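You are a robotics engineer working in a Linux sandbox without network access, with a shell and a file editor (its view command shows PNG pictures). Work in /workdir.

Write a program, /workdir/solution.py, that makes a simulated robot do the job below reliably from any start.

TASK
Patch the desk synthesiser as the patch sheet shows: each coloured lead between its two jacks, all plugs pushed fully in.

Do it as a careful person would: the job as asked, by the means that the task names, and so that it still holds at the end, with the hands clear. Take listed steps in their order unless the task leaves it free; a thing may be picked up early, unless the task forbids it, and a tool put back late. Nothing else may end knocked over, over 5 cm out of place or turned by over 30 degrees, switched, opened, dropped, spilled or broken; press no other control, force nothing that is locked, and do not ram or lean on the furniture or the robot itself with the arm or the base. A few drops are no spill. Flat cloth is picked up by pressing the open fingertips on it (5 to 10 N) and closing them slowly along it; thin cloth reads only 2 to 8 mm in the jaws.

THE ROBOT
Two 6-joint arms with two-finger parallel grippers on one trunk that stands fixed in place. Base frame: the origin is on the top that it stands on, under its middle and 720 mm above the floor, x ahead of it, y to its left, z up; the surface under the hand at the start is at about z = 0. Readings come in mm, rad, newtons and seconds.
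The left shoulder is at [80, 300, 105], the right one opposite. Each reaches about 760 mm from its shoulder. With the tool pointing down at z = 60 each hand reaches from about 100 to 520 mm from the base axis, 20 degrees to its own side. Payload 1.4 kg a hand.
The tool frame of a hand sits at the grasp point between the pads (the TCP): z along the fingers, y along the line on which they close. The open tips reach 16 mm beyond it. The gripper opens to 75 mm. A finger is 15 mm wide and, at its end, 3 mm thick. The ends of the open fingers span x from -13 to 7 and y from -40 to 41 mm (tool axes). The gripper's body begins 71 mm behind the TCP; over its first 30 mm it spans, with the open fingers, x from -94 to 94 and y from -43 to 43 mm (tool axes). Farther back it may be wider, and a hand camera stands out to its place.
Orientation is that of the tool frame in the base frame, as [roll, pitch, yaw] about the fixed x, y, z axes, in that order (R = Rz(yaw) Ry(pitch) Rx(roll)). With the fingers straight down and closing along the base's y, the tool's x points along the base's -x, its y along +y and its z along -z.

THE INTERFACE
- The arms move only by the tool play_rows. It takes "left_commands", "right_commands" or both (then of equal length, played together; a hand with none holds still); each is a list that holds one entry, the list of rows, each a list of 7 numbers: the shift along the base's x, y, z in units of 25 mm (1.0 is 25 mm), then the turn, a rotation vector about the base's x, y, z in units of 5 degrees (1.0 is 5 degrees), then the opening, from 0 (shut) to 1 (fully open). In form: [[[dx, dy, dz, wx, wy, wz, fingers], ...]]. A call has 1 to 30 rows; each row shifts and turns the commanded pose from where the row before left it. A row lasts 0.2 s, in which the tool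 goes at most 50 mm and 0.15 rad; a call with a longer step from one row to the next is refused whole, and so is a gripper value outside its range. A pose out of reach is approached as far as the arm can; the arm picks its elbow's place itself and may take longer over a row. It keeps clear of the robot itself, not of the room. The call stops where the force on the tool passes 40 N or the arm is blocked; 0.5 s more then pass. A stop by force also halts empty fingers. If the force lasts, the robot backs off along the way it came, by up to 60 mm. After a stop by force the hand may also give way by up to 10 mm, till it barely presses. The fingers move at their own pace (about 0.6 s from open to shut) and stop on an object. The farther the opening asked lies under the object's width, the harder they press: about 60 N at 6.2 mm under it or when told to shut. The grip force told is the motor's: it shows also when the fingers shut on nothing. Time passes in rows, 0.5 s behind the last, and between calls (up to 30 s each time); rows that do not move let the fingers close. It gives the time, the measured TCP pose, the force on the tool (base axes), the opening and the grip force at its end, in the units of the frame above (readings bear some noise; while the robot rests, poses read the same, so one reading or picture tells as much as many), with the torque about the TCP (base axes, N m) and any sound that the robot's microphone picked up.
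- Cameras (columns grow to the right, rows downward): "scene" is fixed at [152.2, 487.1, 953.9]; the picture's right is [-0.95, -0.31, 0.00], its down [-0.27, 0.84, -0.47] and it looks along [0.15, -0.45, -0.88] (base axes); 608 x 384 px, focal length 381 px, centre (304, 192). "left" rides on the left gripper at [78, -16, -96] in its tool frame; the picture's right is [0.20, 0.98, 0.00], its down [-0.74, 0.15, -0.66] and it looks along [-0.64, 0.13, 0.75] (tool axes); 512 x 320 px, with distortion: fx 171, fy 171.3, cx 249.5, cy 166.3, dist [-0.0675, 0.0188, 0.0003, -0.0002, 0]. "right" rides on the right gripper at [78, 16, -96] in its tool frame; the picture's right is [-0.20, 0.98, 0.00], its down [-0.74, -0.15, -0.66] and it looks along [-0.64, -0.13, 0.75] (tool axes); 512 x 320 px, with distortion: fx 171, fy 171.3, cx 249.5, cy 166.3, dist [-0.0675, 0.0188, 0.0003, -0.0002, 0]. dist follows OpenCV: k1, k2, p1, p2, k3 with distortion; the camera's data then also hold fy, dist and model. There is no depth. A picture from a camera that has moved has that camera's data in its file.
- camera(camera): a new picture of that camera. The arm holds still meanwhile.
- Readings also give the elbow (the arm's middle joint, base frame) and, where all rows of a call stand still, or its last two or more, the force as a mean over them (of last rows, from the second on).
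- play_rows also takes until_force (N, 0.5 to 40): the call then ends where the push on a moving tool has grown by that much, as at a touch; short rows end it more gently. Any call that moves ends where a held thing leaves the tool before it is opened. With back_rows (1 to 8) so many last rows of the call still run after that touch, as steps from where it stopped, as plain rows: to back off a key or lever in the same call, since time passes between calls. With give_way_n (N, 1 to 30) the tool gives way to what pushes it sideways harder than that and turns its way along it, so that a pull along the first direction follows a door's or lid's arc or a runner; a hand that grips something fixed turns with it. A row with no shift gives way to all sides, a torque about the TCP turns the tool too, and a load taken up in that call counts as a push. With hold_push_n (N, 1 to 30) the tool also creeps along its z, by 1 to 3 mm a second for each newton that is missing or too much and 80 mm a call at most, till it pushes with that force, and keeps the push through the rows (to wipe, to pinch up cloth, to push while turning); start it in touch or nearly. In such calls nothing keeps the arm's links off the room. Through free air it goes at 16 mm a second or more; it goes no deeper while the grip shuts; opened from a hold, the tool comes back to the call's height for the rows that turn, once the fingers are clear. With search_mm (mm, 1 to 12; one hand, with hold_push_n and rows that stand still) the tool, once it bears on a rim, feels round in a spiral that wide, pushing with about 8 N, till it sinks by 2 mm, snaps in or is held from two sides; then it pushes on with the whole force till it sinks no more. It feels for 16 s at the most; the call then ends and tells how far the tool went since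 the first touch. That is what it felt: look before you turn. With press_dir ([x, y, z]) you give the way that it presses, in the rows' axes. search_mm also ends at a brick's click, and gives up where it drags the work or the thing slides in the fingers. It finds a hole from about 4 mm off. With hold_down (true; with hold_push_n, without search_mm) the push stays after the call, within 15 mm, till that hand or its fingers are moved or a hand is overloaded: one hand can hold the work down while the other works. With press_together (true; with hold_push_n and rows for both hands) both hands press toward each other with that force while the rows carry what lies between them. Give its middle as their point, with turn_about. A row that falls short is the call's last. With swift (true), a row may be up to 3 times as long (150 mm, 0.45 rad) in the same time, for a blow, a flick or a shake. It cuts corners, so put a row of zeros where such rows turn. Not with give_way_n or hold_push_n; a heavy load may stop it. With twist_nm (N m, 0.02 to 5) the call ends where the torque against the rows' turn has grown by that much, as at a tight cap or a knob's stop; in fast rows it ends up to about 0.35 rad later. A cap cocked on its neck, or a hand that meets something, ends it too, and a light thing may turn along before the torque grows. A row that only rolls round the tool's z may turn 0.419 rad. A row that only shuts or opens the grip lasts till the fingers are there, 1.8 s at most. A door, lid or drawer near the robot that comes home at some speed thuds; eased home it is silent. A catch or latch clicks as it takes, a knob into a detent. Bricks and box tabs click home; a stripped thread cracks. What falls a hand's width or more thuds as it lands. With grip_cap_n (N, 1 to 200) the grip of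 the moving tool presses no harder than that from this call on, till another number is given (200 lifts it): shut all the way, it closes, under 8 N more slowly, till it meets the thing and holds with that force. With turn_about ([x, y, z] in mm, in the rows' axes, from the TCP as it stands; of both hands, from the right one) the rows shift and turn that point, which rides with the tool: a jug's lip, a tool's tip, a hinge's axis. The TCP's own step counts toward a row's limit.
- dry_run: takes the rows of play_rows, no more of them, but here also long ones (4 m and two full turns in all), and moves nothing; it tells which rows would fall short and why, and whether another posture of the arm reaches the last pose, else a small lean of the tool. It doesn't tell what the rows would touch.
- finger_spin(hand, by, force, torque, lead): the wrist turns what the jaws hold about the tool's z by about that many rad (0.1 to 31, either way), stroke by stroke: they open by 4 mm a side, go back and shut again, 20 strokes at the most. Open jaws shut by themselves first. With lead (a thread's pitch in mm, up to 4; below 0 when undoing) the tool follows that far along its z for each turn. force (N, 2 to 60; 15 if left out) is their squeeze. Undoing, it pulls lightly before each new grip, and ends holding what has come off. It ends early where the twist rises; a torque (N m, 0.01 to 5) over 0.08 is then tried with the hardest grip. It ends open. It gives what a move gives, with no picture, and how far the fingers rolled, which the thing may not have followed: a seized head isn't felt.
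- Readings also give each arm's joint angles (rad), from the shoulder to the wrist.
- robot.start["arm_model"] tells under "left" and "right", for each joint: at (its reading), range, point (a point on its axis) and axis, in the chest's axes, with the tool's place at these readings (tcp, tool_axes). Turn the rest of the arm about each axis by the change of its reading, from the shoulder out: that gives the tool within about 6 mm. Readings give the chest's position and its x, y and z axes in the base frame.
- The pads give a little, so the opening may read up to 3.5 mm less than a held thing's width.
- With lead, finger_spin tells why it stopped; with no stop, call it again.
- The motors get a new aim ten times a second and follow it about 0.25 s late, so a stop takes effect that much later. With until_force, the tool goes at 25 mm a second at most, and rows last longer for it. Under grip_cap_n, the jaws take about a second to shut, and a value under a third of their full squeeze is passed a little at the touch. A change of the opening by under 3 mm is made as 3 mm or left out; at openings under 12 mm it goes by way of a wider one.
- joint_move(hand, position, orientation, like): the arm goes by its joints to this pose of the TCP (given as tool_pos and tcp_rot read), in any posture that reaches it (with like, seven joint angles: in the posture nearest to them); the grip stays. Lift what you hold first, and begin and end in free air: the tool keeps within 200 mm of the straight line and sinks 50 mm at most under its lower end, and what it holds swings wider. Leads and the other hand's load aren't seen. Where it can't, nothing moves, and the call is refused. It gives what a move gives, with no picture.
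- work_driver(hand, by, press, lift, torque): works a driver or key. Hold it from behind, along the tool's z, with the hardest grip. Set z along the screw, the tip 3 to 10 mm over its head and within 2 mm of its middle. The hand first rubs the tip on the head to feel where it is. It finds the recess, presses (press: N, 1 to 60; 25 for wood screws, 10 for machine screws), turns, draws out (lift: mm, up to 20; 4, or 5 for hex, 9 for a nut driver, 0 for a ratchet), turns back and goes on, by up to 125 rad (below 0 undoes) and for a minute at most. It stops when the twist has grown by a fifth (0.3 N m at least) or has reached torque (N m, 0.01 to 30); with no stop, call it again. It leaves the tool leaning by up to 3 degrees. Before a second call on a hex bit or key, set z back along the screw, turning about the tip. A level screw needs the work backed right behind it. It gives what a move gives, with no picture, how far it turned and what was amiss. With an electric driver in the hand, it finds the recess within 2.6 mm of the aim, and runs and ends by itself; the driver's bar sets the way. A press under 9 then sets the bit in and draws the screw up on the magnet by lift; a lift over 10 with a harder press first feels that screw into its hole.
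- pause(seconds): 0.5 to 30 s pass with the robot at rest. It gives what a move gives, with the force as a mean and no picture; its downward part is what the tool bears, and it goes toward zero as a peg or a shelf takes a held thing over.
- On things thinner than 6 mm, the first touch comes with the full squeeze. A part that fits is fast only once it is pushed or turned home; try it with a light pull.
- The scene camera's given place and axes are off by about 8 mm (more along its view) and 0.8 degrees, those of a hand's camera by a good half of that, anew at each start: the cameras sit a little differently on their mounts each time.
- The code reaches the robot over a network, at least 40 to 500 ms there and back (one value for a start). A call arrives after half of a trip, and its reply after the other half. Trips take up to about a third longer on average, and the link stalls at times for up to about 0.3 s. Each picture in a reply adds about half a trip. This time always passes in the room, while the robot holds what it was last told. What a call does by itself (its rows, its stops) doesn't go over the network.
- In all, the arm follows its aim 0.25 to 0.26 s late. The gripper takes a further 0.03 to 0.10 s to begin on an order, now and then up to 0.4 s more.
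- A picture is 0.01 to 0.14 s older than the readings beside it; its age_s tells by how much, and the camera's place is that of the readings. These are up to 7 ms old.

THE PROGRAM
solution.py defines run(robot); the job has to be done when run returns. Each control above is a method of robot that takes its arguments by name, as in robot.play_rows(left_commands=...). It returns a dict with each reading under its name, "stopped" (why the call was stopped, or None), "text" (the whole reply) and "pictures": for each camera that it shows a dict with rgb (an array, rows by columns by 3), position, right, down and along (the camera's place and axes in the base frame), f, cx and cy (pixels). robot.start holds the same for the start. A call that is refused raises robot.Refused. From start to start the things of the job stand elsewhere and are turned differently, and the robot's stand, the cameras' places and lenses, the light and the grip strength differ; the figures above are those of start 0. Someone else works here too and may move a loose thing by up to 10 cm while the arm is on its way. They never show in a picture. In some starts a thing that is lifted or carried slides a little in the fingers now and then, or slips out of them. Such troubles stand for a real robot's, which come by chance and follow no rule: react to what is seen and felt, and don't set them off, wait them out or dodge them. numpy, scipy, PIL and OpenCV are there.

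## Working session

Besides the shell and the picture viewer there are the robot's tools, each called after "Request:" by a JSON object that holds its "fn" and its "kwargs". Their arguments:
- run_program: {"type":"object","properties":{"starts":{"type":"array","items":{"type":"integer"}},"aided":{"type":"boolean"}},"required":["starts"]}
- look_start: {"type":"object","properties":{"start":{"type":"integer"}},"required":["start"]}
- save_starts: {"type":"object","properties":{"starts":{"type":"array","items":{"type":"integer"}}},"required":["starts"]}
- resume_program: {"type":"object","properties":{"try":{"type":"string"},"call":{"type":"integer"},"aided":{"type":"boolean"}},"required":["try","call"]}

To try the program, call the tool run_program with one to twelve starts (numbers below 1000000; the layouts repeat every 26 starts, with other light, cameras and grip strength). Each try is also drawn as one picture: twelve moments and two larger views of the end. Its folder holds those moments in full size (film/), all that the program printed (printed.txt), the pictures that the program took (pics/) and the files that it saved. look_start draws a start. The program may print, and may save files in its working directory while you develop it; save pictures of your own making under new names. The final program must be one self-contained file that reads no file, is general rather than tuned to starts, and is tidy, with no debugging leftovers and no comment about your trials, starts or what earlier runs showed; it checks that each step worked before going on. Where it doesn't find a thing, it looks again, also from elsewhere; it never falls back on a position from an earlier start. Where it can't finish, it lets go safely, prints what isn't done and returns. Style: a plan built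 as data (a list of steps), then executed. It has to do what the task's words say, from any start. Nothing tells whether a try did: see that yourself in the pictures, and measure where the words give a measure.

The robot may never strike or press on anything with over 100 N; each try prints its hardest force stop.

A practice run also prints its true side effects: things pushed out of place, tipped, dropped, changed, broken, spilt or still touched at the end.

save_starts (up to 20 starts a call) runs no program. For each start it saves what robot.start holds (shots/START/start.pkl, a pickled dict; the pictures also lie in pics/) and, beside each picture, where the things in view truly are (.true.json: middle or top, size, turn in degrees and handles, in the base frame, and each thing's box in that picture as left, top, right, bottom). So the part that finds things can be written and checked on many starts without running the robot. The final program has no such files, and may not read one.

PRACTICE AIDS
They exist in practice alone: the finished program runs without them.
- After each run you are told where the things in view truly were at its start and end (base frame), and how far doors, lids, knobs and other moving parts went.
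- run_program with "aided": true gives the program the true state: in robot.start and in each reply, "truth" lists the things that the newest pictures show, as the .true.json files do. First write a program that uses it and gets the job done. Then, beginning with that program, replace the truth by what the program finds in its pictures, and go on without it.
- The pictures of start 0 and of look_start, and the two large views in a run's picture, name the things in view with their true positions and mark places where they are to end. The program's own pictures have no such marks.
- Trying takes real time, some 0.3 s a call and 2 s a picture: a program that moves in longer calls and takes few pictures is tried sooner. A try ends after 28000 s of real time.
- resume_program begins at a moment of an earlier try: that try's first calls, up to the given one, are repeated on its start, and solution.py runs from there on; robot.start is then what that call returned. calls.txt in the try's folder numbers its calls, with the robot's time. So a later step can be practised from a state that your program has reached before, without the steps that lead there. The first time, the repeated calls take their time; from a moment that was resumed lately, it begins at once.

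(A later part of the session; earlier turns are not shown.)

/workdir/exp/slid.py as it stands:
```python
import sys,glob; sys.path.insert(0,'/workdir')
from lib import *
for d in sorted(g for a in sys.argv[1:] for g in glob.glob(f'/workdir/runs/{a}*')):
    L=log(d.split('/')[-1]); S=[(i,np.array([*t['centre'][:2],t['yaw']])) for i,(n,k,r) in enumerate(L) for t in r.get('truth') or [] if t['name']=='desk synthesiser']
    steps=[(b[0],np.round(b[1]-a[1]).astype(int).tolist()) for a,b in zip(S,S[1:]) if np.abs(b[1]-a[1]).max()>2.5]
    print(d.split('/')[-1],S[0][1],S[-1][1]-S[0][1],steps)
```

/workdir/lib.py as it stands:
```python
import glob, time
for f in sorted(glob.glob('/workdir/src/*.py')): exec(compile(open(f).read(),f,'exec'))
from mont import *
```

View /workdir/tmp/a.png

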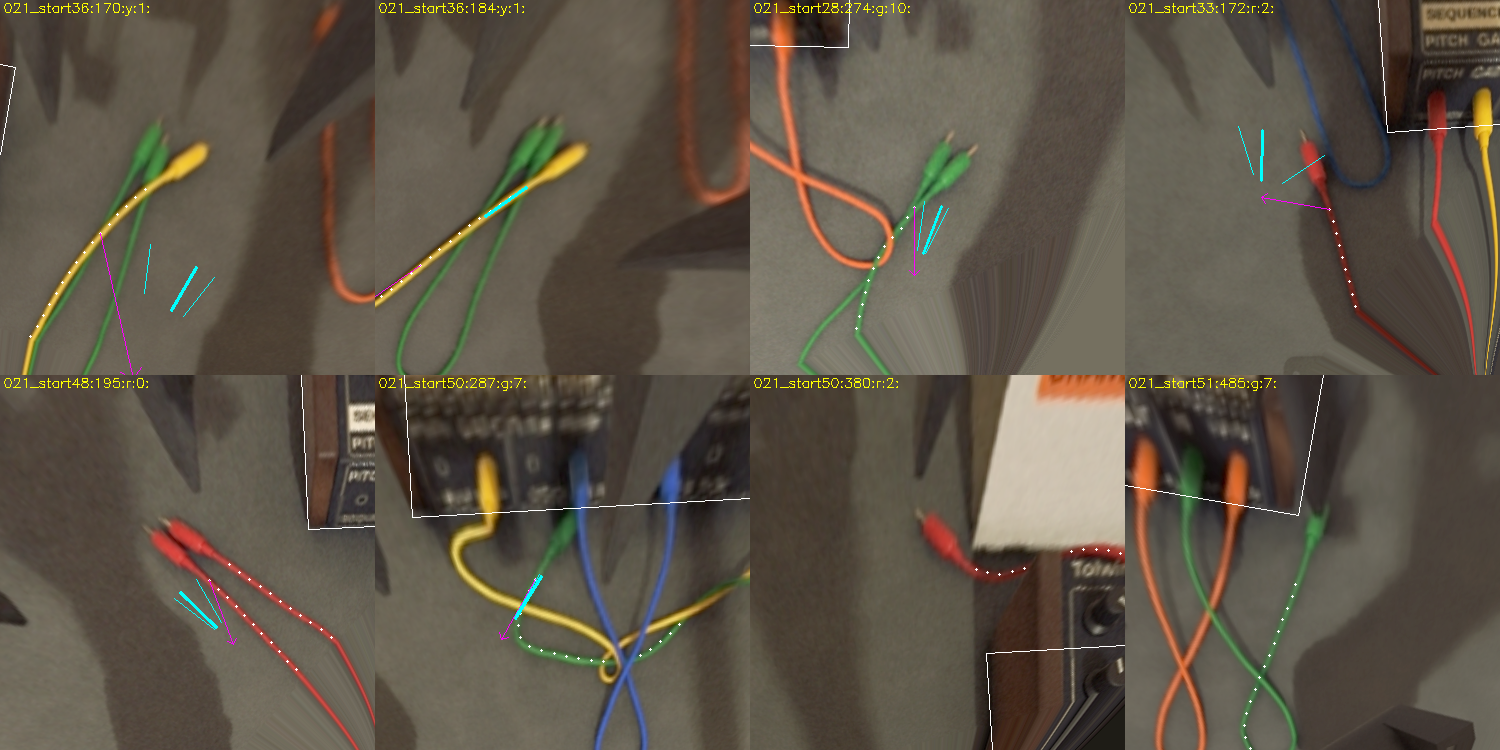

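Request:
{"fn": "run_program", "kwargs": {"starts": [36,34,51,49,31,50,52,53,55,56,58,61], "aided": true}}

```text
start 36: the program ran to its end; ended at 927 s after 417 calls; force stops 0; side effects: none; picture: runs/022_start36/film.png
truly, at the start (base frame, mm): red patch lead middle [426.0, 441.0, 3.0]; red plug middle [530.0, 503.0, 6.0], turned -69.0 degrees; yellow patch lead middle [400.0, -270.0, 6.0]; yellow plug middle [494.0, -190.0, 6.0], turned -60.0 degrees; yellow plug middle [514.0, -224.0, 6.0], turned -60.0 degrees; blue patch lead middle [219.0, 427.0, 3.0]; blue plug middle [341.0, 407.0, 6.0], turned -109.0 degrees; blue plug middle [328.0, 369.0, 6.0], turned -109.0 degrees; green patch lead middle [260.0, -184.0, 3.0]; green plug middle [377.0, -227.0, 6.0], turned -120.0 degrees; green plug middle [357.0, -262.0, 6.0], turned -120.0 degrees; orange patch lead middle [344.0, -395.0, 3.0]; orange plug middle [465.0, -368.0, 6.0], turned -87.0 degrees; orange plug middle [467.0, -408.0, 6.0], turned -87.0 degrees; desk synthesiser middle [409.0, 102.0, 36.0], turned -100.0 degrees; patch sheet middle [629.0, 115.0, 133.0], turned -90.0 degrees
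truly, at the end (base frame, mm): red patch lead middle [250.0, 279.0, 15.0]; red plug middle [352.0, 225.0, 30.0], turned -100.0 degrees; red plug middle [363.0, 288.0, 30.0], turned -100.0 degrees; yellow patch lead middle [252.0, 161.0, 17.0]; yellow plug middle [319.0, 36.0, 30.0], turned -100.0 degrees; yellow plug middle [357.0, 256.0, 30.0], turned -99.0 degrees; blue patch lead middle [227.0, 186.0, 14.0]; blue plug middle [336.0, 130.0, 30.0], turned -100.0 degrees; blue plug middle [347.0, 193.0, 30.0], turned -100.0 degrees; green patch lead middle [204.0, 33.0, 17.0]; green plug middle [309.0, -27.0, 30.0], turned -100.0 degrees; green plug middle [325.0, 67.0, 30.0], turned -99.0 degrees; orange patch lead middle [194.0, -7.0, 13.0]; orange plug middle [303.0, -59.0, 30.0], turned -100.0 degrees; orange plug middle [314.0, 4.0, 30.0], turned -100.0 degrees; ball grille middle [313.0, -760.0, 143.0], turned -90.0 degrees
The synthesiser is patched.
calls 418 real 1545 s cpu 98

start 34: the program ran to its end; ended at 662 s after 346 calls; force stops 0; side effects: none; picture: runs/022_start34/film.png
truly, at the start (base frame, mm): red patch lead middle [395.0, 375.0, 3.0]; red plug middle [517.0, 396.0, 6.0], turned -89.0 degrees; red plug middle [517.0, 356.0, 6.0], turned -89.0 degrees; yellow patch lead middle [210.0, -281.0, 3.0]; yellow plug middle [331.0, -258.0, 6.0], turned -89.0 degrees; yellow plug middle [332.0, -298.0, 6.0], turned -89.0 degrees; blue patch lead middle [269.0, 298.0, 3.0]; blue plug middle [392.0, 316.0, 6.0], turned -91.0 degrees; blue plug middle [391.0, 276.0, 6.0], turned -91.0 degrees; green patch lead middle [401.0, -237.0, 3.0]; green plug middle [522.0, -267.0, 6.0], turned -113.0 degrees; green plug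 middle [506.0, -304.0, 6.0], turned -113.0 degrees; orange patch lead middle [252.0, -444.0, 3.0]; orange plug middle [371.0, -410.0, 6.0], turned -83.0 degrees; orange plug middle [376.0, -450.0, 6.0], turned -83.0 degrees; diffuser block middle [400.0, 523.0, 53.0], turned -90.0 degrees
truly, at the end (base frame, mm): red patch lead middle [242.0, 152.0, 14.0]; red plug middle [359.0, 116.0, 30.0], turned -89.0 degrees; red plug middle [357.0, 180.0, 30.0], turned -89.0 degrees; yellow patch lead middle [271.0, 34.0, 14.0]; yellow plug middle [363.0, -76.0, 30.0], turned -89.0 degrees; yellow plug middle [358.0, 148.0, 30.0], turned -88.0 degrees; blue patch lead middle [244.0, 54.0, 14.0]; blue plug middle [361.0, 20.0, 30.0], turned -89.0 degrees; blue plug middle [360.0, 84.0, 30.0], turned -89.0 degrees; green patch lead middle [307.0, -106.0, 21.0]; green plug middle [363.0, -44.0, 30.0], turned 91.0 degrees; green plug middle [365.0, -140.0, 30.0], turned -89.0 degrees; orange patch lead middle [249.0, -147.0, 15.0]; orange plug middle [365.0, -172.0, 30.0], turned -89.0 degrees; orange plug middle [364.0, -108.0, 30.0], turned -89.0 degrees; diffuser block middle [324.0, 523.0, 28.0], turned -94.0 degrees
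The synthesiser is patched.
calls 347 real 1316 s cpu 56

start 51: the program ran to its end; ended at 649 s after 324 calls; force stops 0; side effects: none; picture: runs/022_start51/film.png
truly, at the start (base frame, mm): red patch lead middle [413.0, 368.0, 3.0]; red plug middle [535.0, 350.0, 6.0], turned -108.0 degrees; red plug middle [523.0, 311.0, 6.0], turned -108.0 degrees; yellow patch lead middle [274.0, -323.0, 3.0]; yellow plug middle [396.0, -301.0, 6.0], turned -89.0 degrees; yellow plug middle [397.0, -341.0, 6.0], turned -89.0 degrees; blue patch lead middle [333.0, 225.0, 3.0]; blue plug middle [443.0, 281.0, 6.0], turned -72.0 degrees; blue plug middle [455.0, 243.0, 6.0], turned -72.0 degrees; green patch lead middle [401.0, -479.0, 3.0]; green plug middle [507.0, -414.0, 6.0], turned -68.0 degrees; green plug middle [522.0, -452.0, 6.0], turned -68.0 degrees; orange patch lead middle [242.0, -538.0, 3.0]; orange plug middle [345.0, -469.0, 6.0], turned -65.0 degrees; orange plug middle [362.0, -505.0, 6.0], turned -65.0 degrees; diffuser block middle [400.0, 473.0, 53.0], turned -90.0 degrees
truly, at the end (base frame, mm): red patch lead middle [243.0, 131.0, 14.0]; red plug middle [351.0, 73.0, 30.0], turned -101.0 degrees; red plug middle [362.0, 136.0, 30.0], turned -100.0 degrees; yellow patch lead middle [248.0, 11.0, 14.0]; yellow plug middle [315.0, -115.0, 30.0], turned -101.0 degrees; yellow plug middle [357.0, 104.0, 30.0], turned -100.0 degrees; blue patch lead middle [225.0, 35.0, 15.0]; blue plug middle [333.0, -21.0, 30.0], turned -101.0 degrees; blue plug middle [345.0, 42.0, 30.0], turned -101.0 degrees; green patch lead middle [202.0, -104.0, 26.0]; green plug middle [321.0, -84.0, 30.0], turned 79.0 degrees; green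 plug middle [303.0, -178.0, 30.0], turned -101.0 degrees; orange patch lead middle [189.0, -161.0, 15.0]; orange plug middle [298.0, -210.0, 30.0], turned -101.0 degrees; orange plug middle [309.0, -147.0, 30.0], turned -100.0 degrees; diffuser block middle [248.0, 625.0, 28.0], turned -85.0 degrees
The synthesiser is patched.
calls 325 real 1266 s cpu 67

start 49: the program ran to its end; ended at 658 s after 347 calls; force stops 0; side effects: none; picture: runs/022_start49/film.png
truly, at the start (base frame, mm): red patch lead middle [423.0, 227.0, 3.0]; red plug middle [545.0, 234.0, 6.0], turned -94.0 degrees; red plug middle [542.0, 194.0, 6.0], turned -94.0 degrees; yellow patch lead middle [216.0, -351.0, 3.0]; yellow plug middle [340.0, -357.0, 6.0], turned -102.0 degrees; yellow plug middle [331.0, -396.0, 6.0], turned -102.0 degrees; blue patch lead middle [309.0, 252.0, 3.0]; blue plug middle [425.0, 208.0, 6.0], turned -120.0 degrees; blue plug middle [405.0, 174.0, 6.0], turned -120.0 degrees; green patch lead middle [364.0, -394.0, 3.0]; green plug middle [487.0, -377.0, 6.0], turned -91.0 degrees; green plug middle [486.0, -417.0, 6.0], turned -91.0 degrees; orange patch lead middle [387.0, -537.0, 3.0]; orange plug middle [509.0, -511.0, 6.0], turned -88.0 degrees; orange plug middle [510.0, -551.0, 6.0], turned -88.0 degrees; diffuser block middle [400.0, 423.0, 53.0], turned -90.0 degrees
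truly, at the end (base frame, mm): red patch lead middle [240.0, 30.0, 19.0]; red plug middle [355.0, 81.0, 30.0], turned -97.0 degrees; red plug middle [346.0, 18.0, 30.0], turned -98.0 degrees; yellow patch lead middle [251.0, -49.0, 18.0]; yellow plug middle [351.0, 50.0, 30.0], turned -125.0 degrees; yellow plug middle [319.0, -172.0, 30.0], turned -99.0 degrees; blue patch lead middle [224.0, -19.0, 13.0]; blue plug middle [333.0, -77.0, 30.0], turned -98.0 degrees; blue plug middle [342.0, -14.0, 30.0], turned -98.0 degrees; green patch lead middle [204.0, -175.0, 15.0]; green plug middle [310.0, -235.0, 30.0], turned -98.0 degrees; green plug middle [324.0, -140.0, 30.0], turned -98.0 degrees; orange patch lead middle [195.0, -225.0, 15.0]; orange plug middle [306.0, -267.0, 30.0], turned -98.0 degrees; orange plug middle [315.0, -204.0, 30.0], turned -98.0 degrees; diffuser block middle [248.0, 575.0, 28.0], turned -85.0 degrees
The synthesiser is patched.
calls 348 real 1298 s cpu 76

start 31: the program ran to its end; ended at 717 s after 339 calls; force stops 0; side effects: none; picture: runs/022_start31/film.png
truly, at the start (base frame, mm): red patch lead middle [327.0, 302.0, 3.0]; red plug middle [417.0, 384.0, 6.0], turned -62.0 degrees; red plug middle [442.0, 352.0, 6.0], turned -56.0 degrees; yellow patch lead middle [244.0, -253.0, 3.0]; yellow plug middle [367.0, -263.0, 6.0], turned -104.0 degrees; yellow plug middle [358.0, -302.0, 6.0], turned -104.0 degrees; blue patch lead middle [293.0, 305.0, 5.0]; blue plug middle [418.0, 298.0, 6.0], turned -99.0 degrees; blue plug middle [407.0, 262.0, 6.0], turned -104.0 degrees; green patch lead middle [335.0, -373.0, 3.0]; green plug middle [450.0, -328.0, 6.0], turned -78.0 degrees; green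 plug middle [458.0, -367.0, 6.0], turned -77.0 degrees; orange patch lead middle [441.0, -383.0, 4.0]; orange plug middle [562.0, -355.0, 6.0], turned -88.0 degrees; orange plug middle [564.0, -395.0, 6.0], turned -88.0 degrees; diffuser block middle [400.0, 523.0, 53.0], turned -90.0 degrees
truly, at the end (base frame, mm): red patch lead middle [241.0, 132.0, 15.0]; red plug middle [353.0, 109.0, 30.0], turned -95.0 degrees; red plug middle [357.0, 173.0, 30.0], turned -95.0 degrees; yellow patch lead middle [256.0, 38.0, 14.0]; yellow plug middle [335.0, -82.0, 30.0], turned -96.0 degrees; yellow plug middle [355.0, 141.0, 30.0], turned -95.0 degrees; blue patch lead middle [233.0, 68.0, 14.0]; blue plug middle [344.0, 14.0, 30.0], turned -95.0 degrees; blue plug middle [350.0, 77.0, 30.0], turned -95.0 degrees; green patch lead middle [221.0, -92.0, 13.0]; green plug middle [330.0, -146.0, 30.0], turned -95.0 degrees; green plug middle [338.0, -50.0, 30.0], turned -95.0 degrees; orange patch lead middle [219.0, -118.0, 15.0]; orange plug middle [333.0, -114.0, 30.0], turned -95.0 degrees; orange plug middle [326.0, -177.0, 30.0], turned -96.0 degrees; diffuser block middle [324.0, 599.0, 40.0], turned -87.0 degrees
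The synthesiser is patched.
calls 340 real 1307 s cpu 71

start 50: the program ran to its end; ended at 733 s after 367 calls; force stops 0; side effects: none; picture: runs/022_start50/film.png
truly, at the start (base frame, mm): red patch lead middle [457.0, 283.0, 38.0]; red plug middle [539.0, 359.0, 6.0], turned -59.0 degrees; red plug middle [561.0, 324.0, 6.0], turned -59.0 degrees; yellow patch lead middle [216.0, -291.0, 3.0]; yellow plug middle [315.0, -217.0, 6.0], turned -62.0 degrees; yellow plug middle [334.0, -252.0, 6.0], turned -62.0 degrees; blue patch lead middle [337.0, 367.0, 3.0]; blue plug middle [460.0, 380.0, 6.0], turned -93.0 degrees; blue plug middle [458.0, 340.0, 6.0], turned -93.0 degrees; green patch lead middle [328.0, -284.0, 6.0]; green plug middle [451.0, -285.0, 6.0], turned -101.0 degrees; green plug middle [443.0, -324.0, 6.0], turned -101.0 degrees; orange patch lead middle [380.0, -447.0, 3.0]; orange plug middle [484.0, -379.0, 6.0], turned -66.0 degrees; orange plug middle [500.0, -416.0, 6.0], turned -66.0 degrees; desk synthesiser middle [419.0, 57.0, 36.0], turned -87.0 degrees
truly, at the end (base frame, mm): red patch lead middle [227.0, 162.0, 22.0]; red plug middle [334.0, 230.0, 30.0], turned -88.0 degrees; red plug middle [337.0, 166.0, 30.0], turned -87.0 degrees; yellow patch lead middle [252.0, 82.0, 14.0]; yellow plug middle [346.0, -26.0, 30.0], turned -88.0 degrees; yellow plug middle [336.0, 198.0, 30.0], turned -87.0 degrees; blue patch lead middle [223.0, 100.0, 14.0]; blue plug middle [342.0, 70.0, 30.0], turned -88.0 degrees; blue plug middle [339.0, 134.0, 30.0], turned -87.0 degrees; green patch lead middle [229.0, -41.0, 16.0]; green plug middle [345.0, 6.0, 30.0], turned -87.0 degrees; green plug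 middle [349.0, -90.0, 30.0], turned -87.0 degrees; orange patch lead middle [233.0, -99.0, 15.0]; orange plug middle [351.0, -122.0, 30.0], turned -87.0 degrees; orange plug middle [348.0, -58.0, 30.0], turned -87.0 degrees; diffuser block middle [248.0, 573.0, 15.0], turned -89.0 degrees
The synthesiser is patched.
calls 368 real 1411 s cpu 78

start 52: the program ran to its end; ended at 606 s after 318 calls; force stops 0; side effects: none; picture: runs/022_start52/film.png
truly, at the start (base frame, mm): red patch lead middle [404.0, 390.0, 3.0]; red plug middle [526.0, 368.0, 6.0], turned -109.0 degrees; red plug middle [513.0, 330.0, 6.0], turned -109.0 degrees; yellow patch lead middle [208.0, -318.0, 3.0]; yellow plug middle [323.0, -272.0, 6.0], turned -77.0 degrees; yellow plug middle [332.0, -311.0, 6.0], turned -77.0 degrees; blue patch lead middle [254.0, 314.0, 3.0]; blue plug middle [377.0, 295.0, 6.0], turned -108.0 degrees; blue plug middle [364.0, 257.0, 6.0], turned -108.0 degrees; green patch lead middle [388.0, -374.0, 3.0]; green plug middle [483.0, -293.0, 6.0], turned -59.0 degrees; green plug middle [503.0, -327.0, 6.0], turned -59.0 degrees; orange patch lead middle [345.0, -401.0, 4.0]; orange plug middle [469.0, -415.0, 6.0], turned -127.0 degrees; orange plug middle [446.0, -447.0, 6.0], turned -127.0 degrees; diffuser block middle [400.0, 523.0, 53.0], turned -90.0 degrees
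truly, at the end (base frame, mm): red patch lead middle [229.0, 152.0, 20.0]; red plug middle [348.0, 178.0, 30.0], turned -93.0 degrees; red plug middle [345.0, 114.0, 30.0], turned -91.0 degrees; yellow patch lead middle [250.0, 39.0, 17.0]; yellow plug middle [334.0, -77.0, 30.0], turned -94.0 degrees; yellow plug middle [346.0, 146.0, 30.0], turned -93.0 degrees; blue patch lead middle [225.0, 61.0, 14.0]; blue plug middle [339.0, 18.0, 30.0], turned -93.0 degrees; blue plug middle [343.0, 82.0, 30.0], turned -93.0 degrees; green patch lead middle [220.0, -91.0, 14.0]; green plug middle [331.0, -141.0, 30.0], turned -93.0 degrees; green plug middle [336.0, -46.0, 30.0], turned -93.0 degrees; orange patch lead middle [216.0, -142.0, 16.0]; orange plug middle [329.0, -173.0, 30.0], turned -93.0 degrees; orange plug middle [332.0, -109.0, 30.0], turned -93.0 degrees; diffuser block middle [248.0, 523.0, 15.0], turned -89.0 degrees
The synthesiser is patched.
calls 319 real 1177 s cpu 59

start 53: the program ran to its end; ended at 634 s after 337 calls; force stops 0; side effects: none; picture: runs/022_start53/film.png
truly, at the start (base frame, mm): red patch lead middle [388.0, 319.0, 3.0]; red plug middle [511.0, 302.0, 6.0], turned -107.0 degrees; red plug middle [500.0, 264.0, 6.0], turned -107.0 degrees; yellow patch lead middle [212.0, -389.0, 3.0]; yellow plug middle [302.0, -303.0, 6.0], turned -55.0 degrees; yellow plug middle [324.0, -336.0, 6.0], turned -55.0 degrees; blue patch lead middle [257.0, 205.0, 3.0]; blue plug middle [381.0, 201.0, 6.0], turned -102.0 degrees; blue plug middle [373.0, 161.0, 6.0], turned -102.0 degrees; green patch lead middle [375.0, -436.0, 5.0]; green plug middle [466.0, -353.0, 6.0], turned -55.0 degrees; green plug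 middle [489.0, -386.0, 6.0], turned -56.0 degrees; orange patch lead middle [377.0, -484.0, 3.0]; orange plug middle [501.0, -462.0, 6.0], turned -84.0 degrees; orange plug middle [497.0, -502.0, 6.0], turned -92.0 degrees; diffuser block middle [400.0, 423.0, 53.0], turned -90.0 degrees
truly, at the end (base frame, mm): red patch lead middle [268.0, 54.0, 14.0]; red plug middle [384.0, 14.0, 30.0], turned -91.0 degrees; red plug middle [384.0, 77.0, 30.0], turned -90.0 degrees; yellow patch lead middle [307.0, -65.0, 16.0]; yellow plug middle [384.0, 45.0, 30.0], turned -90.0 degrees; yellow plug middle [383.0, -178.0, 30.0], turned -91.0 degrees; blue patch lead middle [267.0, -45.0, 16.0]; blue plug middle [383.0, -82.0, 30.0], turned -91.0 degrees; blue plug middle [384.0, -19.0, 30.0], turned -90.0 degrees; green patch lead middle [269.0, -195.0, 15.0]; green plug middle [382.0, -242.0, 30.0], turned -91.0 degrees; green plug middle [383.0, -147.0, 30.0], turned -90.0 degrees; orange patch lead middle [266.0, -246.0, 14.0]; orange plug middle [381.0, -274.0, 30.0], turned -91.0 degrees; orange plug middle [382.0, -210.0, 30.0], turned -91.0 degrees; diffuser block middle [248.0, 575.0, 28.0], turned -85.0 degrees
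The synthesiser is patched.
calls 338 real 1254 s cpu 69

start 55: the program ran to its end; ended at 699 s after 337 calls; force stops 0; side effects: none; picture: runs/022_start55/film.png
truly, at the start (base frame, mm): red patch lead middle [435.0, 315.0, 3.0]; red plug middle [559.0, 304.0, 6.0], turned -104.0 degrees; red plug middle [549.0, 265.0, 6.0], turned -104.0 degrees; yellow patch lead middle [263.0, -341.0, 3.0]; yellow plug middle [383.0, -310.0, 6.0], turned -85.0 degrees; yellow plug middle [387.0, -350.0, 6.0], turned -85.0 degrees; blue patch lead middle [210.0, 184.0, 3.0]; blue plug middle [326.0, 227.0, 6.0], turned -79.0 degrees; blue plug middle [334.0, 187.0, 6.0], turned -79.0 degrees; green patch lead middle [401.0, -448.0, 3.0]; orange patch lead middle [239.0, -576.0, 3.0]; orange plug middle [345.0, -513.0, 6.0], turned -68.0 degrees; orange plug middle [360.0, -550.0, 6.0], turned -68.0 degrees; diffuser block middle [400.0, 473.0, 53.0], turned -90.0 degrees; diffuser block middle [324.0, 473.0, 28.0], turned -94.0 degrees; diffuser block middle [248.0, 473.0, 15.0], turned -89.0 degrees
truly, at the end (base frame, mm): red patch lead middle [246.0, 108.0, 15.0]; red plug middle [359.0, 60.0, 30.0], turned -94.0 degrees; red plug middle [364.0, 124.0, 30.0], turned -94.0 degrees; yellow patch lead middle [263.0, -14.0, 16.0]; yellow plug middle [346.0, -131.0, 30.0], turned -95.0 degrees; yellow plug middle [361.0, 92.0, 30.0], turned -94.0 degrees; blue patch lead middle [239.0, 8.0, 13.0]; blue plug middle [352.0, -36.0, 30.0], turned -94.0 degrees; blue plug middle [357.0, 28.0, 30.0], turned -94.0 degrees; green patch lead middle [231.0, -143.0, 15.0]; green plug middle [348.0, -100.0, 30.0], turned -94.0 degrees; orange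 patch lead middle [225.0, -192.0, 15.0]; orange plug middle [343.0, -163.0, 30.0], turned -94.0 degrees; diffuser block middle [248.0, 625.0, 28.0], turned -85.0 degrees; diffuser block middle [248.0, 549.0, 15.0], turned -96.0 degrees; diffuser block middle [324.0, 549.0, 40.0], turned -87.0 degrees
The synthesiser is patched.
calls 338 real 1340 s cpu 57

start 56: the program ran to its end; ended at 706 s after 336 calls; force stops 0; side effects: none; picture: runs/022_start56/film.png
truly, at the start (base frame, mm): red patch lead middle [342.0, 352.0, 3.0]; red plug middle [454.0, 406.0, 6.0], turned -73.0 degrees; red plug middle [466.0, 368.0, 6.0], turned -73.0 degrees; yellow patch lead middle [299.0, -230.0, 3.0]; yellow plug middle [423.0, -225.0, 6.0], turned -97.0 degrees; yellow plug middle [418.0, -264.0, 6.0], turned -97.0 degrees; blue patch lead middle [220.0, 275.0, 3.0]; blue plug middle [339.0, 312.0, 6.0], turned -82.0 degrees; blue plug middle [344.0, 272.0, 6.0], turned -82.0 degrees; green patch lead middle [380.0, -344.0, 3.0]; green plug middle [499.0, -379.0, 6.0], turned -115.0 degrees; green plug middle [482.0, -415.0, 6.0], turned -115.0 degrees; orange patch lead middle [271.0, -396.0, 3.0]; orange plug middle [395.0, -406.0, 6.0], turned -104.0 degrees; orange plug middle [385.0, -444.0, 6.0], turned -104.0 degrees; diffuser block middle [350.0, 523.0, 53.0], turned -90.0 degrees
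truly, at the end (base frame, mm): red patch lead middle [200.0, 168.0, 14.0]; red plug middle [316.0, 128.0, 30.0], turned -92.0 degrees; red plug middle [317.0, 192.0, 30.0], turned -91.0 degrees; yellow patch lead middle [233.0, 51.0, 19.0]; yellow plug middle [317.0, 160.0, 30.0], turned -91.0 degrees; yellow plug middle [311.0, -63.0, 30.0], turned -92.0 degrees; blue patch lead middle [198.0, 72.0, 13.0]; blue plug middle [314.0, 32.0, 30.0], turned -92.0 degrees; blue plug middle [315.0, 96.0, 30.0], turned -91.0 degrees; green patch lead middle [197.0, -79.0, 17.0]; green plug middle [310.0, -128.0, 30.0], turned -91.0 degrees; green plug middle [312.0, -32.0, 30.0], turned -91.0 degrees; orange patch lead middle [194.0, -129.0, 13.0]; orange plug middle [309.0, -160.0, 30.0], turned -92.0 degrees; orange plug middle [310.0, -96.0, 30.0], turned -91.0 degrees; diffuser block middle [350.0, 523.0, 53.0], turned -90.0 degrees
The synthesiser is patched.
calls 337 real 1385 s cpu 57

start 58: the program ran to its end; ended at 762 s after 350 calls; force stops 1, the hardest at 40 N; side effects: none; picture: runs/022_start58/film.png
truly, at the start (base frame, mm): red patch lead middle [372.0, 446.0, 3.0]; red plug middle [491.0, 482.0, 6.0], turned -82.0 degrees; red plug middle [496.0, 443.0, 6.0], turned -82.0 degrees; yellow patch lead middle [282.0, -177.0, 3.0]; yellow plug middle [404.0, -153.0, 6.0], turned -88.0 degrees; yellow plug middle [405.0, -193.0, 6.0], turned -88.0 degrees; blue patch lead middle [316.0, 313.0, 3.0]; blue plug middle [412.0, 386.0, 6.0], turned -53.0 degrees; blue plug middle [436.0, 354.0, 6.0], turned -53.0 degrees; green patch lead middle [226.0, -250.0, 3.0]; green plug middle [350.0, -234.0, 6.0], turned -92.0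 degrees; green plug middle [348.0, -274.0, 6.0], turned -92.0 degrees; orange patch lead middle [396.0, -353.0, 3.0]; orange plug middle [510.0, -305.0, 6.0], turned -76.0 degrees; orange plug middle [519.0, -343.0, 6.0], turned -76.0 degrees; desk synthesiser middle [410.0, 94.0, 36.0], turned -84.0 degrees
truly, at the end (base frame, mm): red patch lead middle [206.0, 225.0, 14.0]; red plug middle [326.0, 198.0, 30.0], turned -84.0 degrees; red plug middle [319.0, 262.0, 30.0], turned -84.0 degrees; yellow patch lead middle [245.0, 109.0, 14.0]; yellow plug middle [345.0, 7.0, 30.0], turned -85.0 degrees; yellow plug middle [323.0, 230.0, 30.0], turned -83.0 degrees; blue patch lead middle [216.0, 132.0, 20.0]; blue plug middle [329.0, 166.0, 30.0], turned -83.0 degrees; blue plug middle [336.0, 103.0, 30.0], turned -84.0 degrees; green patch lead middle [235.0, -22.0, 14.0]; green plug middle [352.0, -57.0, 30.0], turned -84.0 degrees; green plug middle [342.0, 39.0, 30.0], turned -84.0 degrees; orange patch lead middle [238.0, -75.0, 15.0]; orange plug middle [355.0, -88.0, 30.0], turned -84.0 degrees; orange plug middle [349.0, -25.0, 30.0], turned -84.0 degrees; ball grille middle [313.0, -760.0, 143.0], turned -90.0 degrees
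blue lead into FILTER IN: the left arm was stopped: stopped in row 1 (left hand): the force on the tool passed its limit at 40 N (the readings are from after the stop); the commanded pose is now the measured one
The synthesiser is patched.
calls 351 real 1332 s cpu 63

start 61: the program ran to its end; ended at 600 s after 304 calls; force stops 0; side effects: none; picture: runs/022_start61/film.png
truly, at the start (base frame, mm): red patch lead middle [252.0, 201.0, 3.0]; red plug middle [344.0, 284.0, 6.0], turned -57.0 degrees; red plug middle [365.0, 250.0, 6.0], turned -57.0 degrees; yellow patch lead middle [238.0, -334.0, 3.0]; yellow plug middle [360.0, -359.0, 6.0], turned -111.0 degrees; yellow plug middle [345.0, -397.0, 6.0], turned -111.0 degrees; blue patch lead middle [313.0, 240.0, 7.0]; blue plug middle [433.0, 214.0, 6.0], turned -112.0 degrees; blue plug middle [418.0, 177.0, 6.0], turned -112.0 degrees; green patch lead middle [307.0, -492.0, 3.0]; green plug middle [422.0, -445.0, 6.0], turned -77.0 degrees; green plug middle [431.0, -484.0, 6.0], turned -77.0 degrees; orange patch lead middle [287.0, -606.0, 3.0]; orange plug middle [395.0, -546.0, 6.0], turned -70.0 degrees; orange plug middle [409.0, -583.0, 6.0], turned -70.0 degrees; diffuser block middle [350.0, 423.0, 53.0], turned -90.0 degrees
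truly, at the end (base frame, mm): red patch lead middle [194.0, 47.0, 15.0]; red plug middle [312.0, 15.0, 30.0], turned -88.0 degrees; red plug middle [309.0, 78.0, 30.0], turned -87.0 degrees; yellow patch lead middle [225.0, -70.0, 15.0]; yellow plug middle [320.0, -177.0, 30.0], turned -88.0 degrees; yellow plug middle [310.0, 46.0, 30.0], turned -87.0 degrees; blue patch lead middle [201.0, -52.0, 18.0]; blue plug middle [316.0, -81.0, 30.0], turned -88.0 degrees; blue plug middle [313.0, -18.0, 30.0], turned -87.0 degrees; green patch lead middle [209.0, -202.0, 14.0]; green plug middle [324.0, -241.0, 30.0], turned -87.0 degrees; green plug middle [319.0, -145.0, 30.0], turned -87.0 degrees; orange patch lead middle [208.0, -252.0, 14.0]; orange plug middle [325.0, -273.0, 30.0], turned -88.0 degrees; orange plug middle [322.0, -209.0, 30.0], turned -87.0 degrees; diffuser block middle [198.0, 575.0, 28.0], turned -85.0 degrees
The synthesiser is patched.
calls 305 real 1127 s cpu 57
```

```bash
cd /workdir && cp -r src src_022 && python3 exp/brief.py 022; python3 exp/stats.py 022; python3 exp/slid.py 022; cat exp/final.py
```

```text
== 022_start31
   67 y SEQUENCER GATE 69:takeR(318,-285,-40)c0.1>1 miss miss
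   213 r SEQUENCER PITCH 213:takeL(442,351,34)c-0.3>0 218:takeL(416,384,28)c-0.3>0 224:takeL(376,302,47)c-0.2>0
   268 o AMPLIFIER LEVEL 268:takeR(564,-354,2)c-0.2>11 273:takeR(565,-394,1)c-0.2>11 279:takeR(346,-306,-41)c0.4>11
   order yybbggrroo
== 022_start34
   91 b OSCILLATOR RAMP 91:takeL(371,278,-1)c-0.3>3 miss miss
   order yybbggoorr
== 022_start36
   127 y SEQUENCER GATE 131:DRAGR(356,-254,-56)>(252,-255,-32) 145:DRAGL(244,-275,-64)>(227,-198,-70) 165:DRAGL(192,-210,-76)>(193,-127,-78) 177:takeL(189,-130,-79)c2.4>1 miss half GRIP
   323 g AMPLIFIER IN 323:takeR(369,-226,-31)c3.6>10 325:takeR(338,-254,-31)c4.1>10 335:DRAGR(230,-212,-62)>(211,-245,-42) 349:takeL(240,-192,-64)c0.2>10
   order bbyyrroogg
== 022_start49
   198 r SEQUENCER PITCH 198:takeL(539,194,-5)c-0.2>0 203:takeL(540,235,-2)c-0.2>0 209:takeL(340,147,41)c0.5>0
   230 r OSCILLATOR PITCH 234:DRAGR(374,129,30)>(303,128,19) 251:takeL(309,139,38)c-0.1>2
   order bbyyggrroo
== 022_start50
   153 g AMPLIFIER IN 153:takeR(455,-286,-11)c-0.3>10 158:takeR(447,-324,-11)c-0.2>10 164:takeL(287,-56,-75)c0.7>10
   188 g FILTER OUT 195:DRAGR(331,-9,-22)>(295,30,-29) 207:takeL(300,38,-11)c-0.0>7
   230 r SEQUENCER PITCH 230:takeL(549,354,30)c1.6>0 HOIST
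   253 r OSCILLATOR PITCH 263:takeL(570,309,54)c8.0>None LAY 281:takeL(385,387,82)c2.1>2
   order yybbggrroo
== 022_start51
   209 o ENVELOPE OUT 213:DRAGR(303,-339,-18)>(271,-403,0) 225:takeR(269,-420,-47)c-0.4>9 miss
   254 g AMPLIFIER IN 254:takeR(511,-416,22)c-0.4>10 256:takeR(528,-454,21)c-0.4>10 262:takeR(336,-386,-44)c-0.4>10 HOIST
   order yybbrroogg
== 022_start52
   order bbyyggrroo
== 022_start53
   194 r SEQUENCER PITCH 194:takeL(497,266,-16)c-0.2>0 GRIP
   230 r OSCILLATOR PITCH 232:takeL(443,280,27)c-0.3>2 GRIP
   order yybbggrroo
== 022_start55
   155 r SEQUENCER PITCH 155:takeL(555,266,-14)c-0.3>0 GRIP
   192 r OSCILLATOR PITCH 194:takeL(470,298,15)c-0.3>2 GRIP
   order bbyyrrggoo
== 022_start56
   149 r SEQUENCER PITCH 149:takeL(474,367,17)c-0.3>0 miss miss
   order bbyyrroogg
== 022_start58
   146 b OSCILLATOR RAMP 146:takeL(401,382,37)c1.1>3 HOIST
   173 b FILTER IN 177:takeL(329,348,49)c1.5>5 184!the left arm was stopped: stopped in row 1 (left!
   217 r SEQUENCER PITCH 217:takeL(486,440,6)c-0.4>0 GRIP
   274 o AMPLIFIER LEVEL 274:takeR(500,-308,13)c-0.3>11 GRIP
   order yyggbbbrroo
== 022_start61
   141 r SEQUENCER PITCH 141:takeL(339,242,31)c0.6>0 143:takeL(354,251,32)c-0.2>0
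   order yybbrrggoo
022_start31 plain 0 of which first poke 0
  43 y8R: h(0.2,0.1,0.96) SNAP6N p10N 
  69 y1R: h(0.2,0.5,0.95) [-4.3,1.3,0.2] p11N [-0.5,2.5,0.9] SNAP8N(slid4) p10N 
  109 b3L: h(1.3,-0.6,0.93) SNAP8N p10N 
  135 b5L: h(1.6,-0.9,0.89) [-5.1,-0.3,-2.8] SNAP9N p11N 
  165 g10R: h(1.5,0.3,0.95) SNAP7N p8N 
  191 g7R: h(0.9,0.2,0.96) SNAP8N p9N 
  213 r0L: 
  218 r0L: 
  224 r0L: h(-0.4,-0.2,0.97) SNAP5N(slid2) p11N 
  247 r2L: h(0.5,-0.3,0.96) SNAP8N p10N 
  268 o11R: 
  273 o11R: 
  279 o11R: h(-0.7,0.2,0.97) SNAP5N(slid5) p10N 
  302 o9R: h(0.1,0.1,0.96) SNAP8N p9N !The synthesiser is patched.!
022_start34 plain 0 of which first poke 0
  45 y8R: h(0.2,0.2,0.97) SNAP7N(slid4) p10N 
  70 y1R: h(0.5,0.2,0.96) SNAP9N p10N 
  91 b3L: h(1.1,-0.8,0.93) [-4.6,0.1,-2.9] p11N [0.2,-2.6,0.3] SNAP8N p10N 
  135 b5L: h(0.3,-0.2,0.93) SNAP8N p10N 
  157 g10R: h(1.2,0.6,0.95) SNAP5N(slid4) p10N 
  183 g7R: h(-1.2,0.5,0.95) p11N [-2.3,0.8,-2.3] SNAP9N p10N 
  218 o11R: h(1.0,0.9,0.89) [-4.4,0.8,-2.2] SNAP7N p8N 
  249 o9R: h(0.8,0.9,0.93) [-4.1,1.3,-2.3] SNAP8N p10N 
  278 r0L: h(-0.5,-0.1,0.96) SNAP7N p12N 
  304 r2L: h(0.2,-1.0,0.94) [-4.3,0.7,-2.5] SNAP7N p9N !The synthesiser is patched.!
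022_start36 plain 0 of which first poke 0
  56 b3L: h(0.8,-0.6,0.96) SNAP9N p8N 
  79 b5L: h(0.8,-0.6,0.95) SNAP8N p9N 
  100 y8R: h(-0.2,-0.2,0.96) SNAP7N p11N 
  177 y1L: h(0.7,0.1,0.94) p10N [4.2,1.3,0.6] p7N [8.5,-1.0,-2.2] p8N p6N s1(6.0,0.94) GRIP SNAP4N p10N 
  221 r0L: h(-0.1,-0.4,0.96) SNAP7N p9N 
  245 r2L: h(-0.3,-0.5,0.97) SNAP8N p8N 
  267 o11R: h(1.4,0.6,0.93) [-3.1,1.3,-1.8] SNAP8N(slid2) p12N 
  302 o9R: h(-0.1,0.3,0.96) SNAP8N p11N 
  323 g10R: 
  325 g10R: 
  349 g10L: h(-0.4,-0.2,0.95) SNAP9N p10N 
  378 g7R: h(-0.5,-0.1,0.95) SNAP10N p11N !The synthesiser is patched.!
022_start49 plain 0 of which first poke 0
  44 b3L: h(1.1,-0.8,0.94) [-3.9,-1.1,-1.8] SNAP8N p9N 
  75 b5L: h(0.7,-0.8,0.93) p11N [-2.3,-2.3,-0.9] SNAP8N p8N 
  106 y8R: h(-0.5,0.2,0.96) SNAP8N p9N 
  132 y1R: h(2.8,0.5,0.94) SNAP5N p11N 
  153 g10R: h(0.6,0.4,0.94) SNAP5N p9N 
  177 g7R: h(-0.1,0.1,0.95) SNAP8N p10N 
  198 r0L: 
  203 r0L: 
  209 r0L: h(-0.3,-0.1,0.96) SNAP8N p10N 
  251 r2L: h(-0.3,-0.1,0.96) SNAP10N p12N 
  274 o11R: h(-0.8,0.2,0.96) SNAP5N p9N 
  301 o9R: h(0.1,0.7,0.94) [-2.9,0.6,-2.2] SNAP8N p10N !The synthesiser is patched.!
022_start50 plain 0 of which first poke 0
  47 y8R: h(-0.1,0.1,0.96) SNAP8N p9N 
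  72 y1R: h(0.8,0.6,0.94) SNAP9N p10N 
  95 b3L: h(1.3,-0.4,0.91) SNAP6N p10N 
  123 b5L: h(2.2,-0.8,0.90) [-2.7,-0.3,-1.4] SNAP6N p9N 
  153 g10R: 
  158 g10R: 
  164 g10L: h(0.8,-0.1,0.94) SNAP8N p10N 
  207 g7L: h(0.5,-0.2,0.95) SNAP9N p9N 
  230 r0L: HOIST h(0.3,-0.2,0.94) SNAP5N(slid2) p10N 
  263 rNoneL: LAY(49) 
  281 r2L: h(0.7,-0.5,0.94) SNAP7N p9N 
  302 o11R: h(0.1,0.5,0.95) SNAP7N p9N 
  328 o9R: h(0.1,0.4,0.95) SNAP8N p10N !The synthesiser is patched.!
022_start51 plain 0 of which first poke 0
  44 y8R: h(0.2,0.1,0.96) SNAP8N p10N 
  70 y1R: h(0.7,-0.0,0.93) SNAP9N p9N 
  93 b3L: h(0.8,-0.5,0.96) SNAP7N p9N 
  120 b5L: h(0.7,-0.4,0.94) SNAP7N p10N 
  141 r0L: h(1.6,-0.5,0.96) SNAP6N p9N 
  164 r2L: h(0.7,-0.2,0.97) SNAP8N p8N 
  185 o11R: h(0.8,0.1,0.95) SNAP4N p10N 
  225 o9R: h(1.1,0.6,0.92) [-4.6,0.5,-2.0] SNAP8N p9N 
  254 g10R: 
  256 g10R: 
  262 g10R: HOIST h(0.4,0.1,0.96) SNAP6N p10N 
  287 g7R: h(1.2,0.2,0.94) SNAP9N p10N !The synthesiser is patched.!
022_start52 plain 0 of which first poke 0
  59 b3L: h(0.0,-0.2,0.92) SNAP7N p8N 
  82 b5L: h(-0.0,-0.2,0.95) SNAP7N p9N 
  103 y8R: h(0.1,0.3,0.97) SNAP9N p10N 
  130 y1R: h(-0.2,0.1,0.96) SNAP7N p10N 
  152 g10R: h(0.7,1.1,0.93) [-3.9,1.4,-3.2] SNAP7N(slid4) p10N 
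  183 g7R: h(1.2,0.6,0.94) SNAP7N p11N 
  205 r0L: h(-0.1,-0.2,0.97) SNAP7N(slid4) p12N 
  231 r2L: h(0.2,-0.3,0.95) SNAP8N p10N 
  252 o11R: h(-0.2,0.3,0.97) SNAP6N(slid4) p8N 
  279 o9R: h(0.3,0.5,0.96) SNAP12N p12N !The synthesiser is patched.!
022_start53 plain 0 of which first poke 0
  51 y8R: h(0.1,0.2,0.96) SNAP8N p9N 
  76 y1R: h(0.0,-0.0,0.96) SNAP7N p8N 
  97 b3L: h(1.6,-0.2,0.96) SNAP8N p9N 
  124 b5L: h(0.9,-0.1,0.95) SNAP8N p11N 
  145 g10R: h(0.3,0.3,0.96) SNAP7N p8N 
  173 g7R: h(0.3,0.2,0.96) SNAP9N p8N 
  194 r0L: h(0.2,0.0,0.97) SNAP7N(slid2) p11N GRIP p9N 
  232 r2L: h(0.5,-0.2,0.97) SNAP9N p8N GRIP p8N 
  266 o11R: h(-0.2,0.1,0.97) SNAP6N(slid5) p10N 
  292 o9R: h(0.5,0.7,0.95) [-3.9,-0.2,-3.4] SNAP7N p11N !The synthesiser is patched.!
022_start55 plain 0 of which first poke 0
  44 b3L: h(0.6,-0.2,0.94) SNAP9N p10N 
  68 b5L: h(1.0,-0.1,0.96) p13N [0.2,-2.4,0.1] SNAP9N p9N 
  98 y8R: h(0.2,0.2,0.96) SNAP8N p9N 
  125 y1R: h(0.5,0.2,0.95) p10N [0.1,2.5,0.8] SNAP8N p10N 
  155 r0L: h(0.8,-0.3,0.96) SNAP6N(slid4) p10N s0(2.8,0.96) GRIP p6N 
  194 r2L: h(-0.1,-0.0,0.96) SNAP9N p10N s2(2.5,0.96) GRIP p9N 
  227 g10R: h(0.5,0.2,0.95) SNAP7N p9N 
  255 g7R: h(0.7,0.4,0.94) SNAP8N p10N 
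  276 o11R: h(0.2,-0.0,0.96) SNAP6N p11N 
  300 o9R: h(-0.1,0.2,0.96) SNAP7N p9N !The synthesiser is patched.!
022_start56 plain 0 of which first poke 0
  45 b3L: h(1.7,-0.6,0.93) p11N [0.7,-0.9,-1.9] SNAP8N p9N 
  78 b5L: h(0.1,-0.3,0.96) SNAP9N p9N 
  99 y8R: h(0.5,0.6,0.94) SNAP8N p11N 
  127 y1R: h(0.5,-0.1,0.96) SNAP8N p11N 
  149 r0L: h(1.1,-0.9,0.93) [-1.3,-0.8,0.8] [-2.0,-0.8,-3.7] SNAP7N(slid2) p9N 
  192 r2L: h(1.6,-0.9,0.94) [-2.9,-0.4,0.8] SNAP9N p9N 
  221 o11R: h(0.3,0.4,0.96) SNAP7N p9N 
  247 o9R: h(-1.3,0.0,0.97) SNAP7N p12N 
  268 g10R: h(1.3,1.1,0.91) [-2.8,1.0,-1.5] SNAP8N p10N 
  299 g7R: h(1.0,0.7,0.94) SNAP8N p10N !The synthesiser is patched.!
022_start58 plain 0 of which first poke 0
  45 y8R: h(-0.1,0.2,0.97) SNAP9N p10N 
  70 y1R: h(0.3,0.5,0.92) [-4.2,2.8,-1.0] SNAP8N p9N 
  100 g10R: h(1.1,0.1,0.95) SNAP8N p9N 
  123 g7R: h(0.7,0.4,0.93) SNAP10N p11N 
  146 b3L: HOIST h(2.8,-0.5,0.93) SNAP8N p10N 
  177 b5L: !the left arm was stopped: stopped in row 1 (le! 
  186 b5L: h(0.4,-0.2,0.93) [-2.7,-0.9,-1.1] SNAP7N p8N 
  217 r0L: h(0.3,-0.1,0.96) SNAP4N(slid5) p10N s0(2.5,0.96) GRIP p7N 
  252 r2L: h(-0.4,0.0,0.96) SNAP8N p10N 
  274 o11R: h(-0.6,-0.0,0.97) SNAP7N(slid5) p11N GRIP p7N 
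  313 o9R: h(-1.0,-0.1,0.97) SNAP8N p10N !The synthesiser is patched.!
022_start61 plain 0 of which first poke 0
  44 y8R: h(-0.2,0.2,0.97) SNAP6N p13N 
  69 y1R: h(0.8,0.2,0.96) SNAP9N p12N 
  91 b3L: h(1.2,-0.5,0.93) p10N [9.5,-0.0,2.4] SNAP8N p12N 
  120 b5L: h(2.0,0.0,0.93) SNAP7N p10N 
  141 r0L: 
  143 r0L: h(-0.5,-0.5,0.95) SNAP8N p9N 
  167 r2L: h(-0.4,0.1,0.96) SNAP8N p12N 
  189 g10R: h(0.7,0.5,0.94) [-1.9,0.3,-2.2] SNAP8N p7N 
  223 g7R: h(0.3,0.3,0.96) SNAP8N p9N 
  244 o11R: h(-0.0,0.1,0.96) SNAP6N p8N 
  267 o9R: h(-0.0,0.2,0.96) SNAP6N p12N !The synthesiser is patched.!
022_start31 [415.  -9. -95.] [6. 0. 0.] [(295, [3, 0, 1])]
022_start34 [439.   6. -89.] [2. 0. 0.] []
022_start36 [ 409.  102. -100.] [ 2. -1.  0.] []
022_start49 [ 407. -104.  -98.] [2. 0. 0.] []
022_start50 [419.  57. -87.] [3. 1. 0.] []
022_start51 [ 408.  -52. -101.] [0. 0. 0.] []
022_start52 [415.  -2. -94.] [2. 0. 1.] []
022_start53 [456. -99. -91.] [6. 0. 1.] [(285, [3, -1, 1])]
022_start55 [426. -57. -93.] [ 4.  0. -1.] []
022_start56 [390.  14. -91.] [2. 0. 0.] []
022_start58 [410.  94. -84.] [6. 1. 0.] [(233, [3, 1, -1]), (294, [3, 0, 1])]
022_start61 [394. -94. -87.] [2. 0. 0.] []
import sys,glob,re; sys.path.insert(0,'/workdir'); sys.path.insert(0,'/workdir/exp')
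from lib import *
np.set_printoptions(linewidth=200,suppress=True,precision=1)
# per seating measurement: truth of the plug against its neighbours
for d in sorted(glob.glob(f'/workdir/runs/{sys.argv[1]}*')):
    run=d.split('/')[-1]; L=log(run)
    for line in open(d+'/dbg.txt'):
        m=re.match(r'\[(\d+)\] seating (\d+) \[\s*(\S+)\s+(\S+?)\s*\] (\S+)',line)
        if not m: continue
        i,j,out,sc=int(m[1]),int(m[2]),float(m[3]),float(m[5])
        if not(float(sys.argv[2])<out<float(sys.argv[3]) and sc>.78): continue
        T=L[i][2].get('truth') or []
        s=[t for t in T if t['name']=='desk synthesiser']
        if not s: print(run,i,j,out,'no synth'); continue
        P=pose(about_z((s[0]['yaw']+180)%180-90),(*s[0]['centre'][:2],0))@pose(None,(-66,0,0))
        q=[(carry(inverse(P),t['centre']),t) for t in T if t['name'].endswith('plug') and t['centre'][2]>24]
        print(run[4:],i,'jack',j,'out',out,'|',*['%d:(%.1f,%.1f,%.0f t%.0f y%.0f)'%(round(5.5-p[1]/32),-11.5-p[0],p[1]-jack_point(round(5.5-p[1]/32))[1],p[2],t['tilt'],t['yaw']-s[0]['yaw']) for p,t in sorted(q,key=lambda a:-a[0][1]) if abs(round(5.5-p[1]/32)-j)<3])
```

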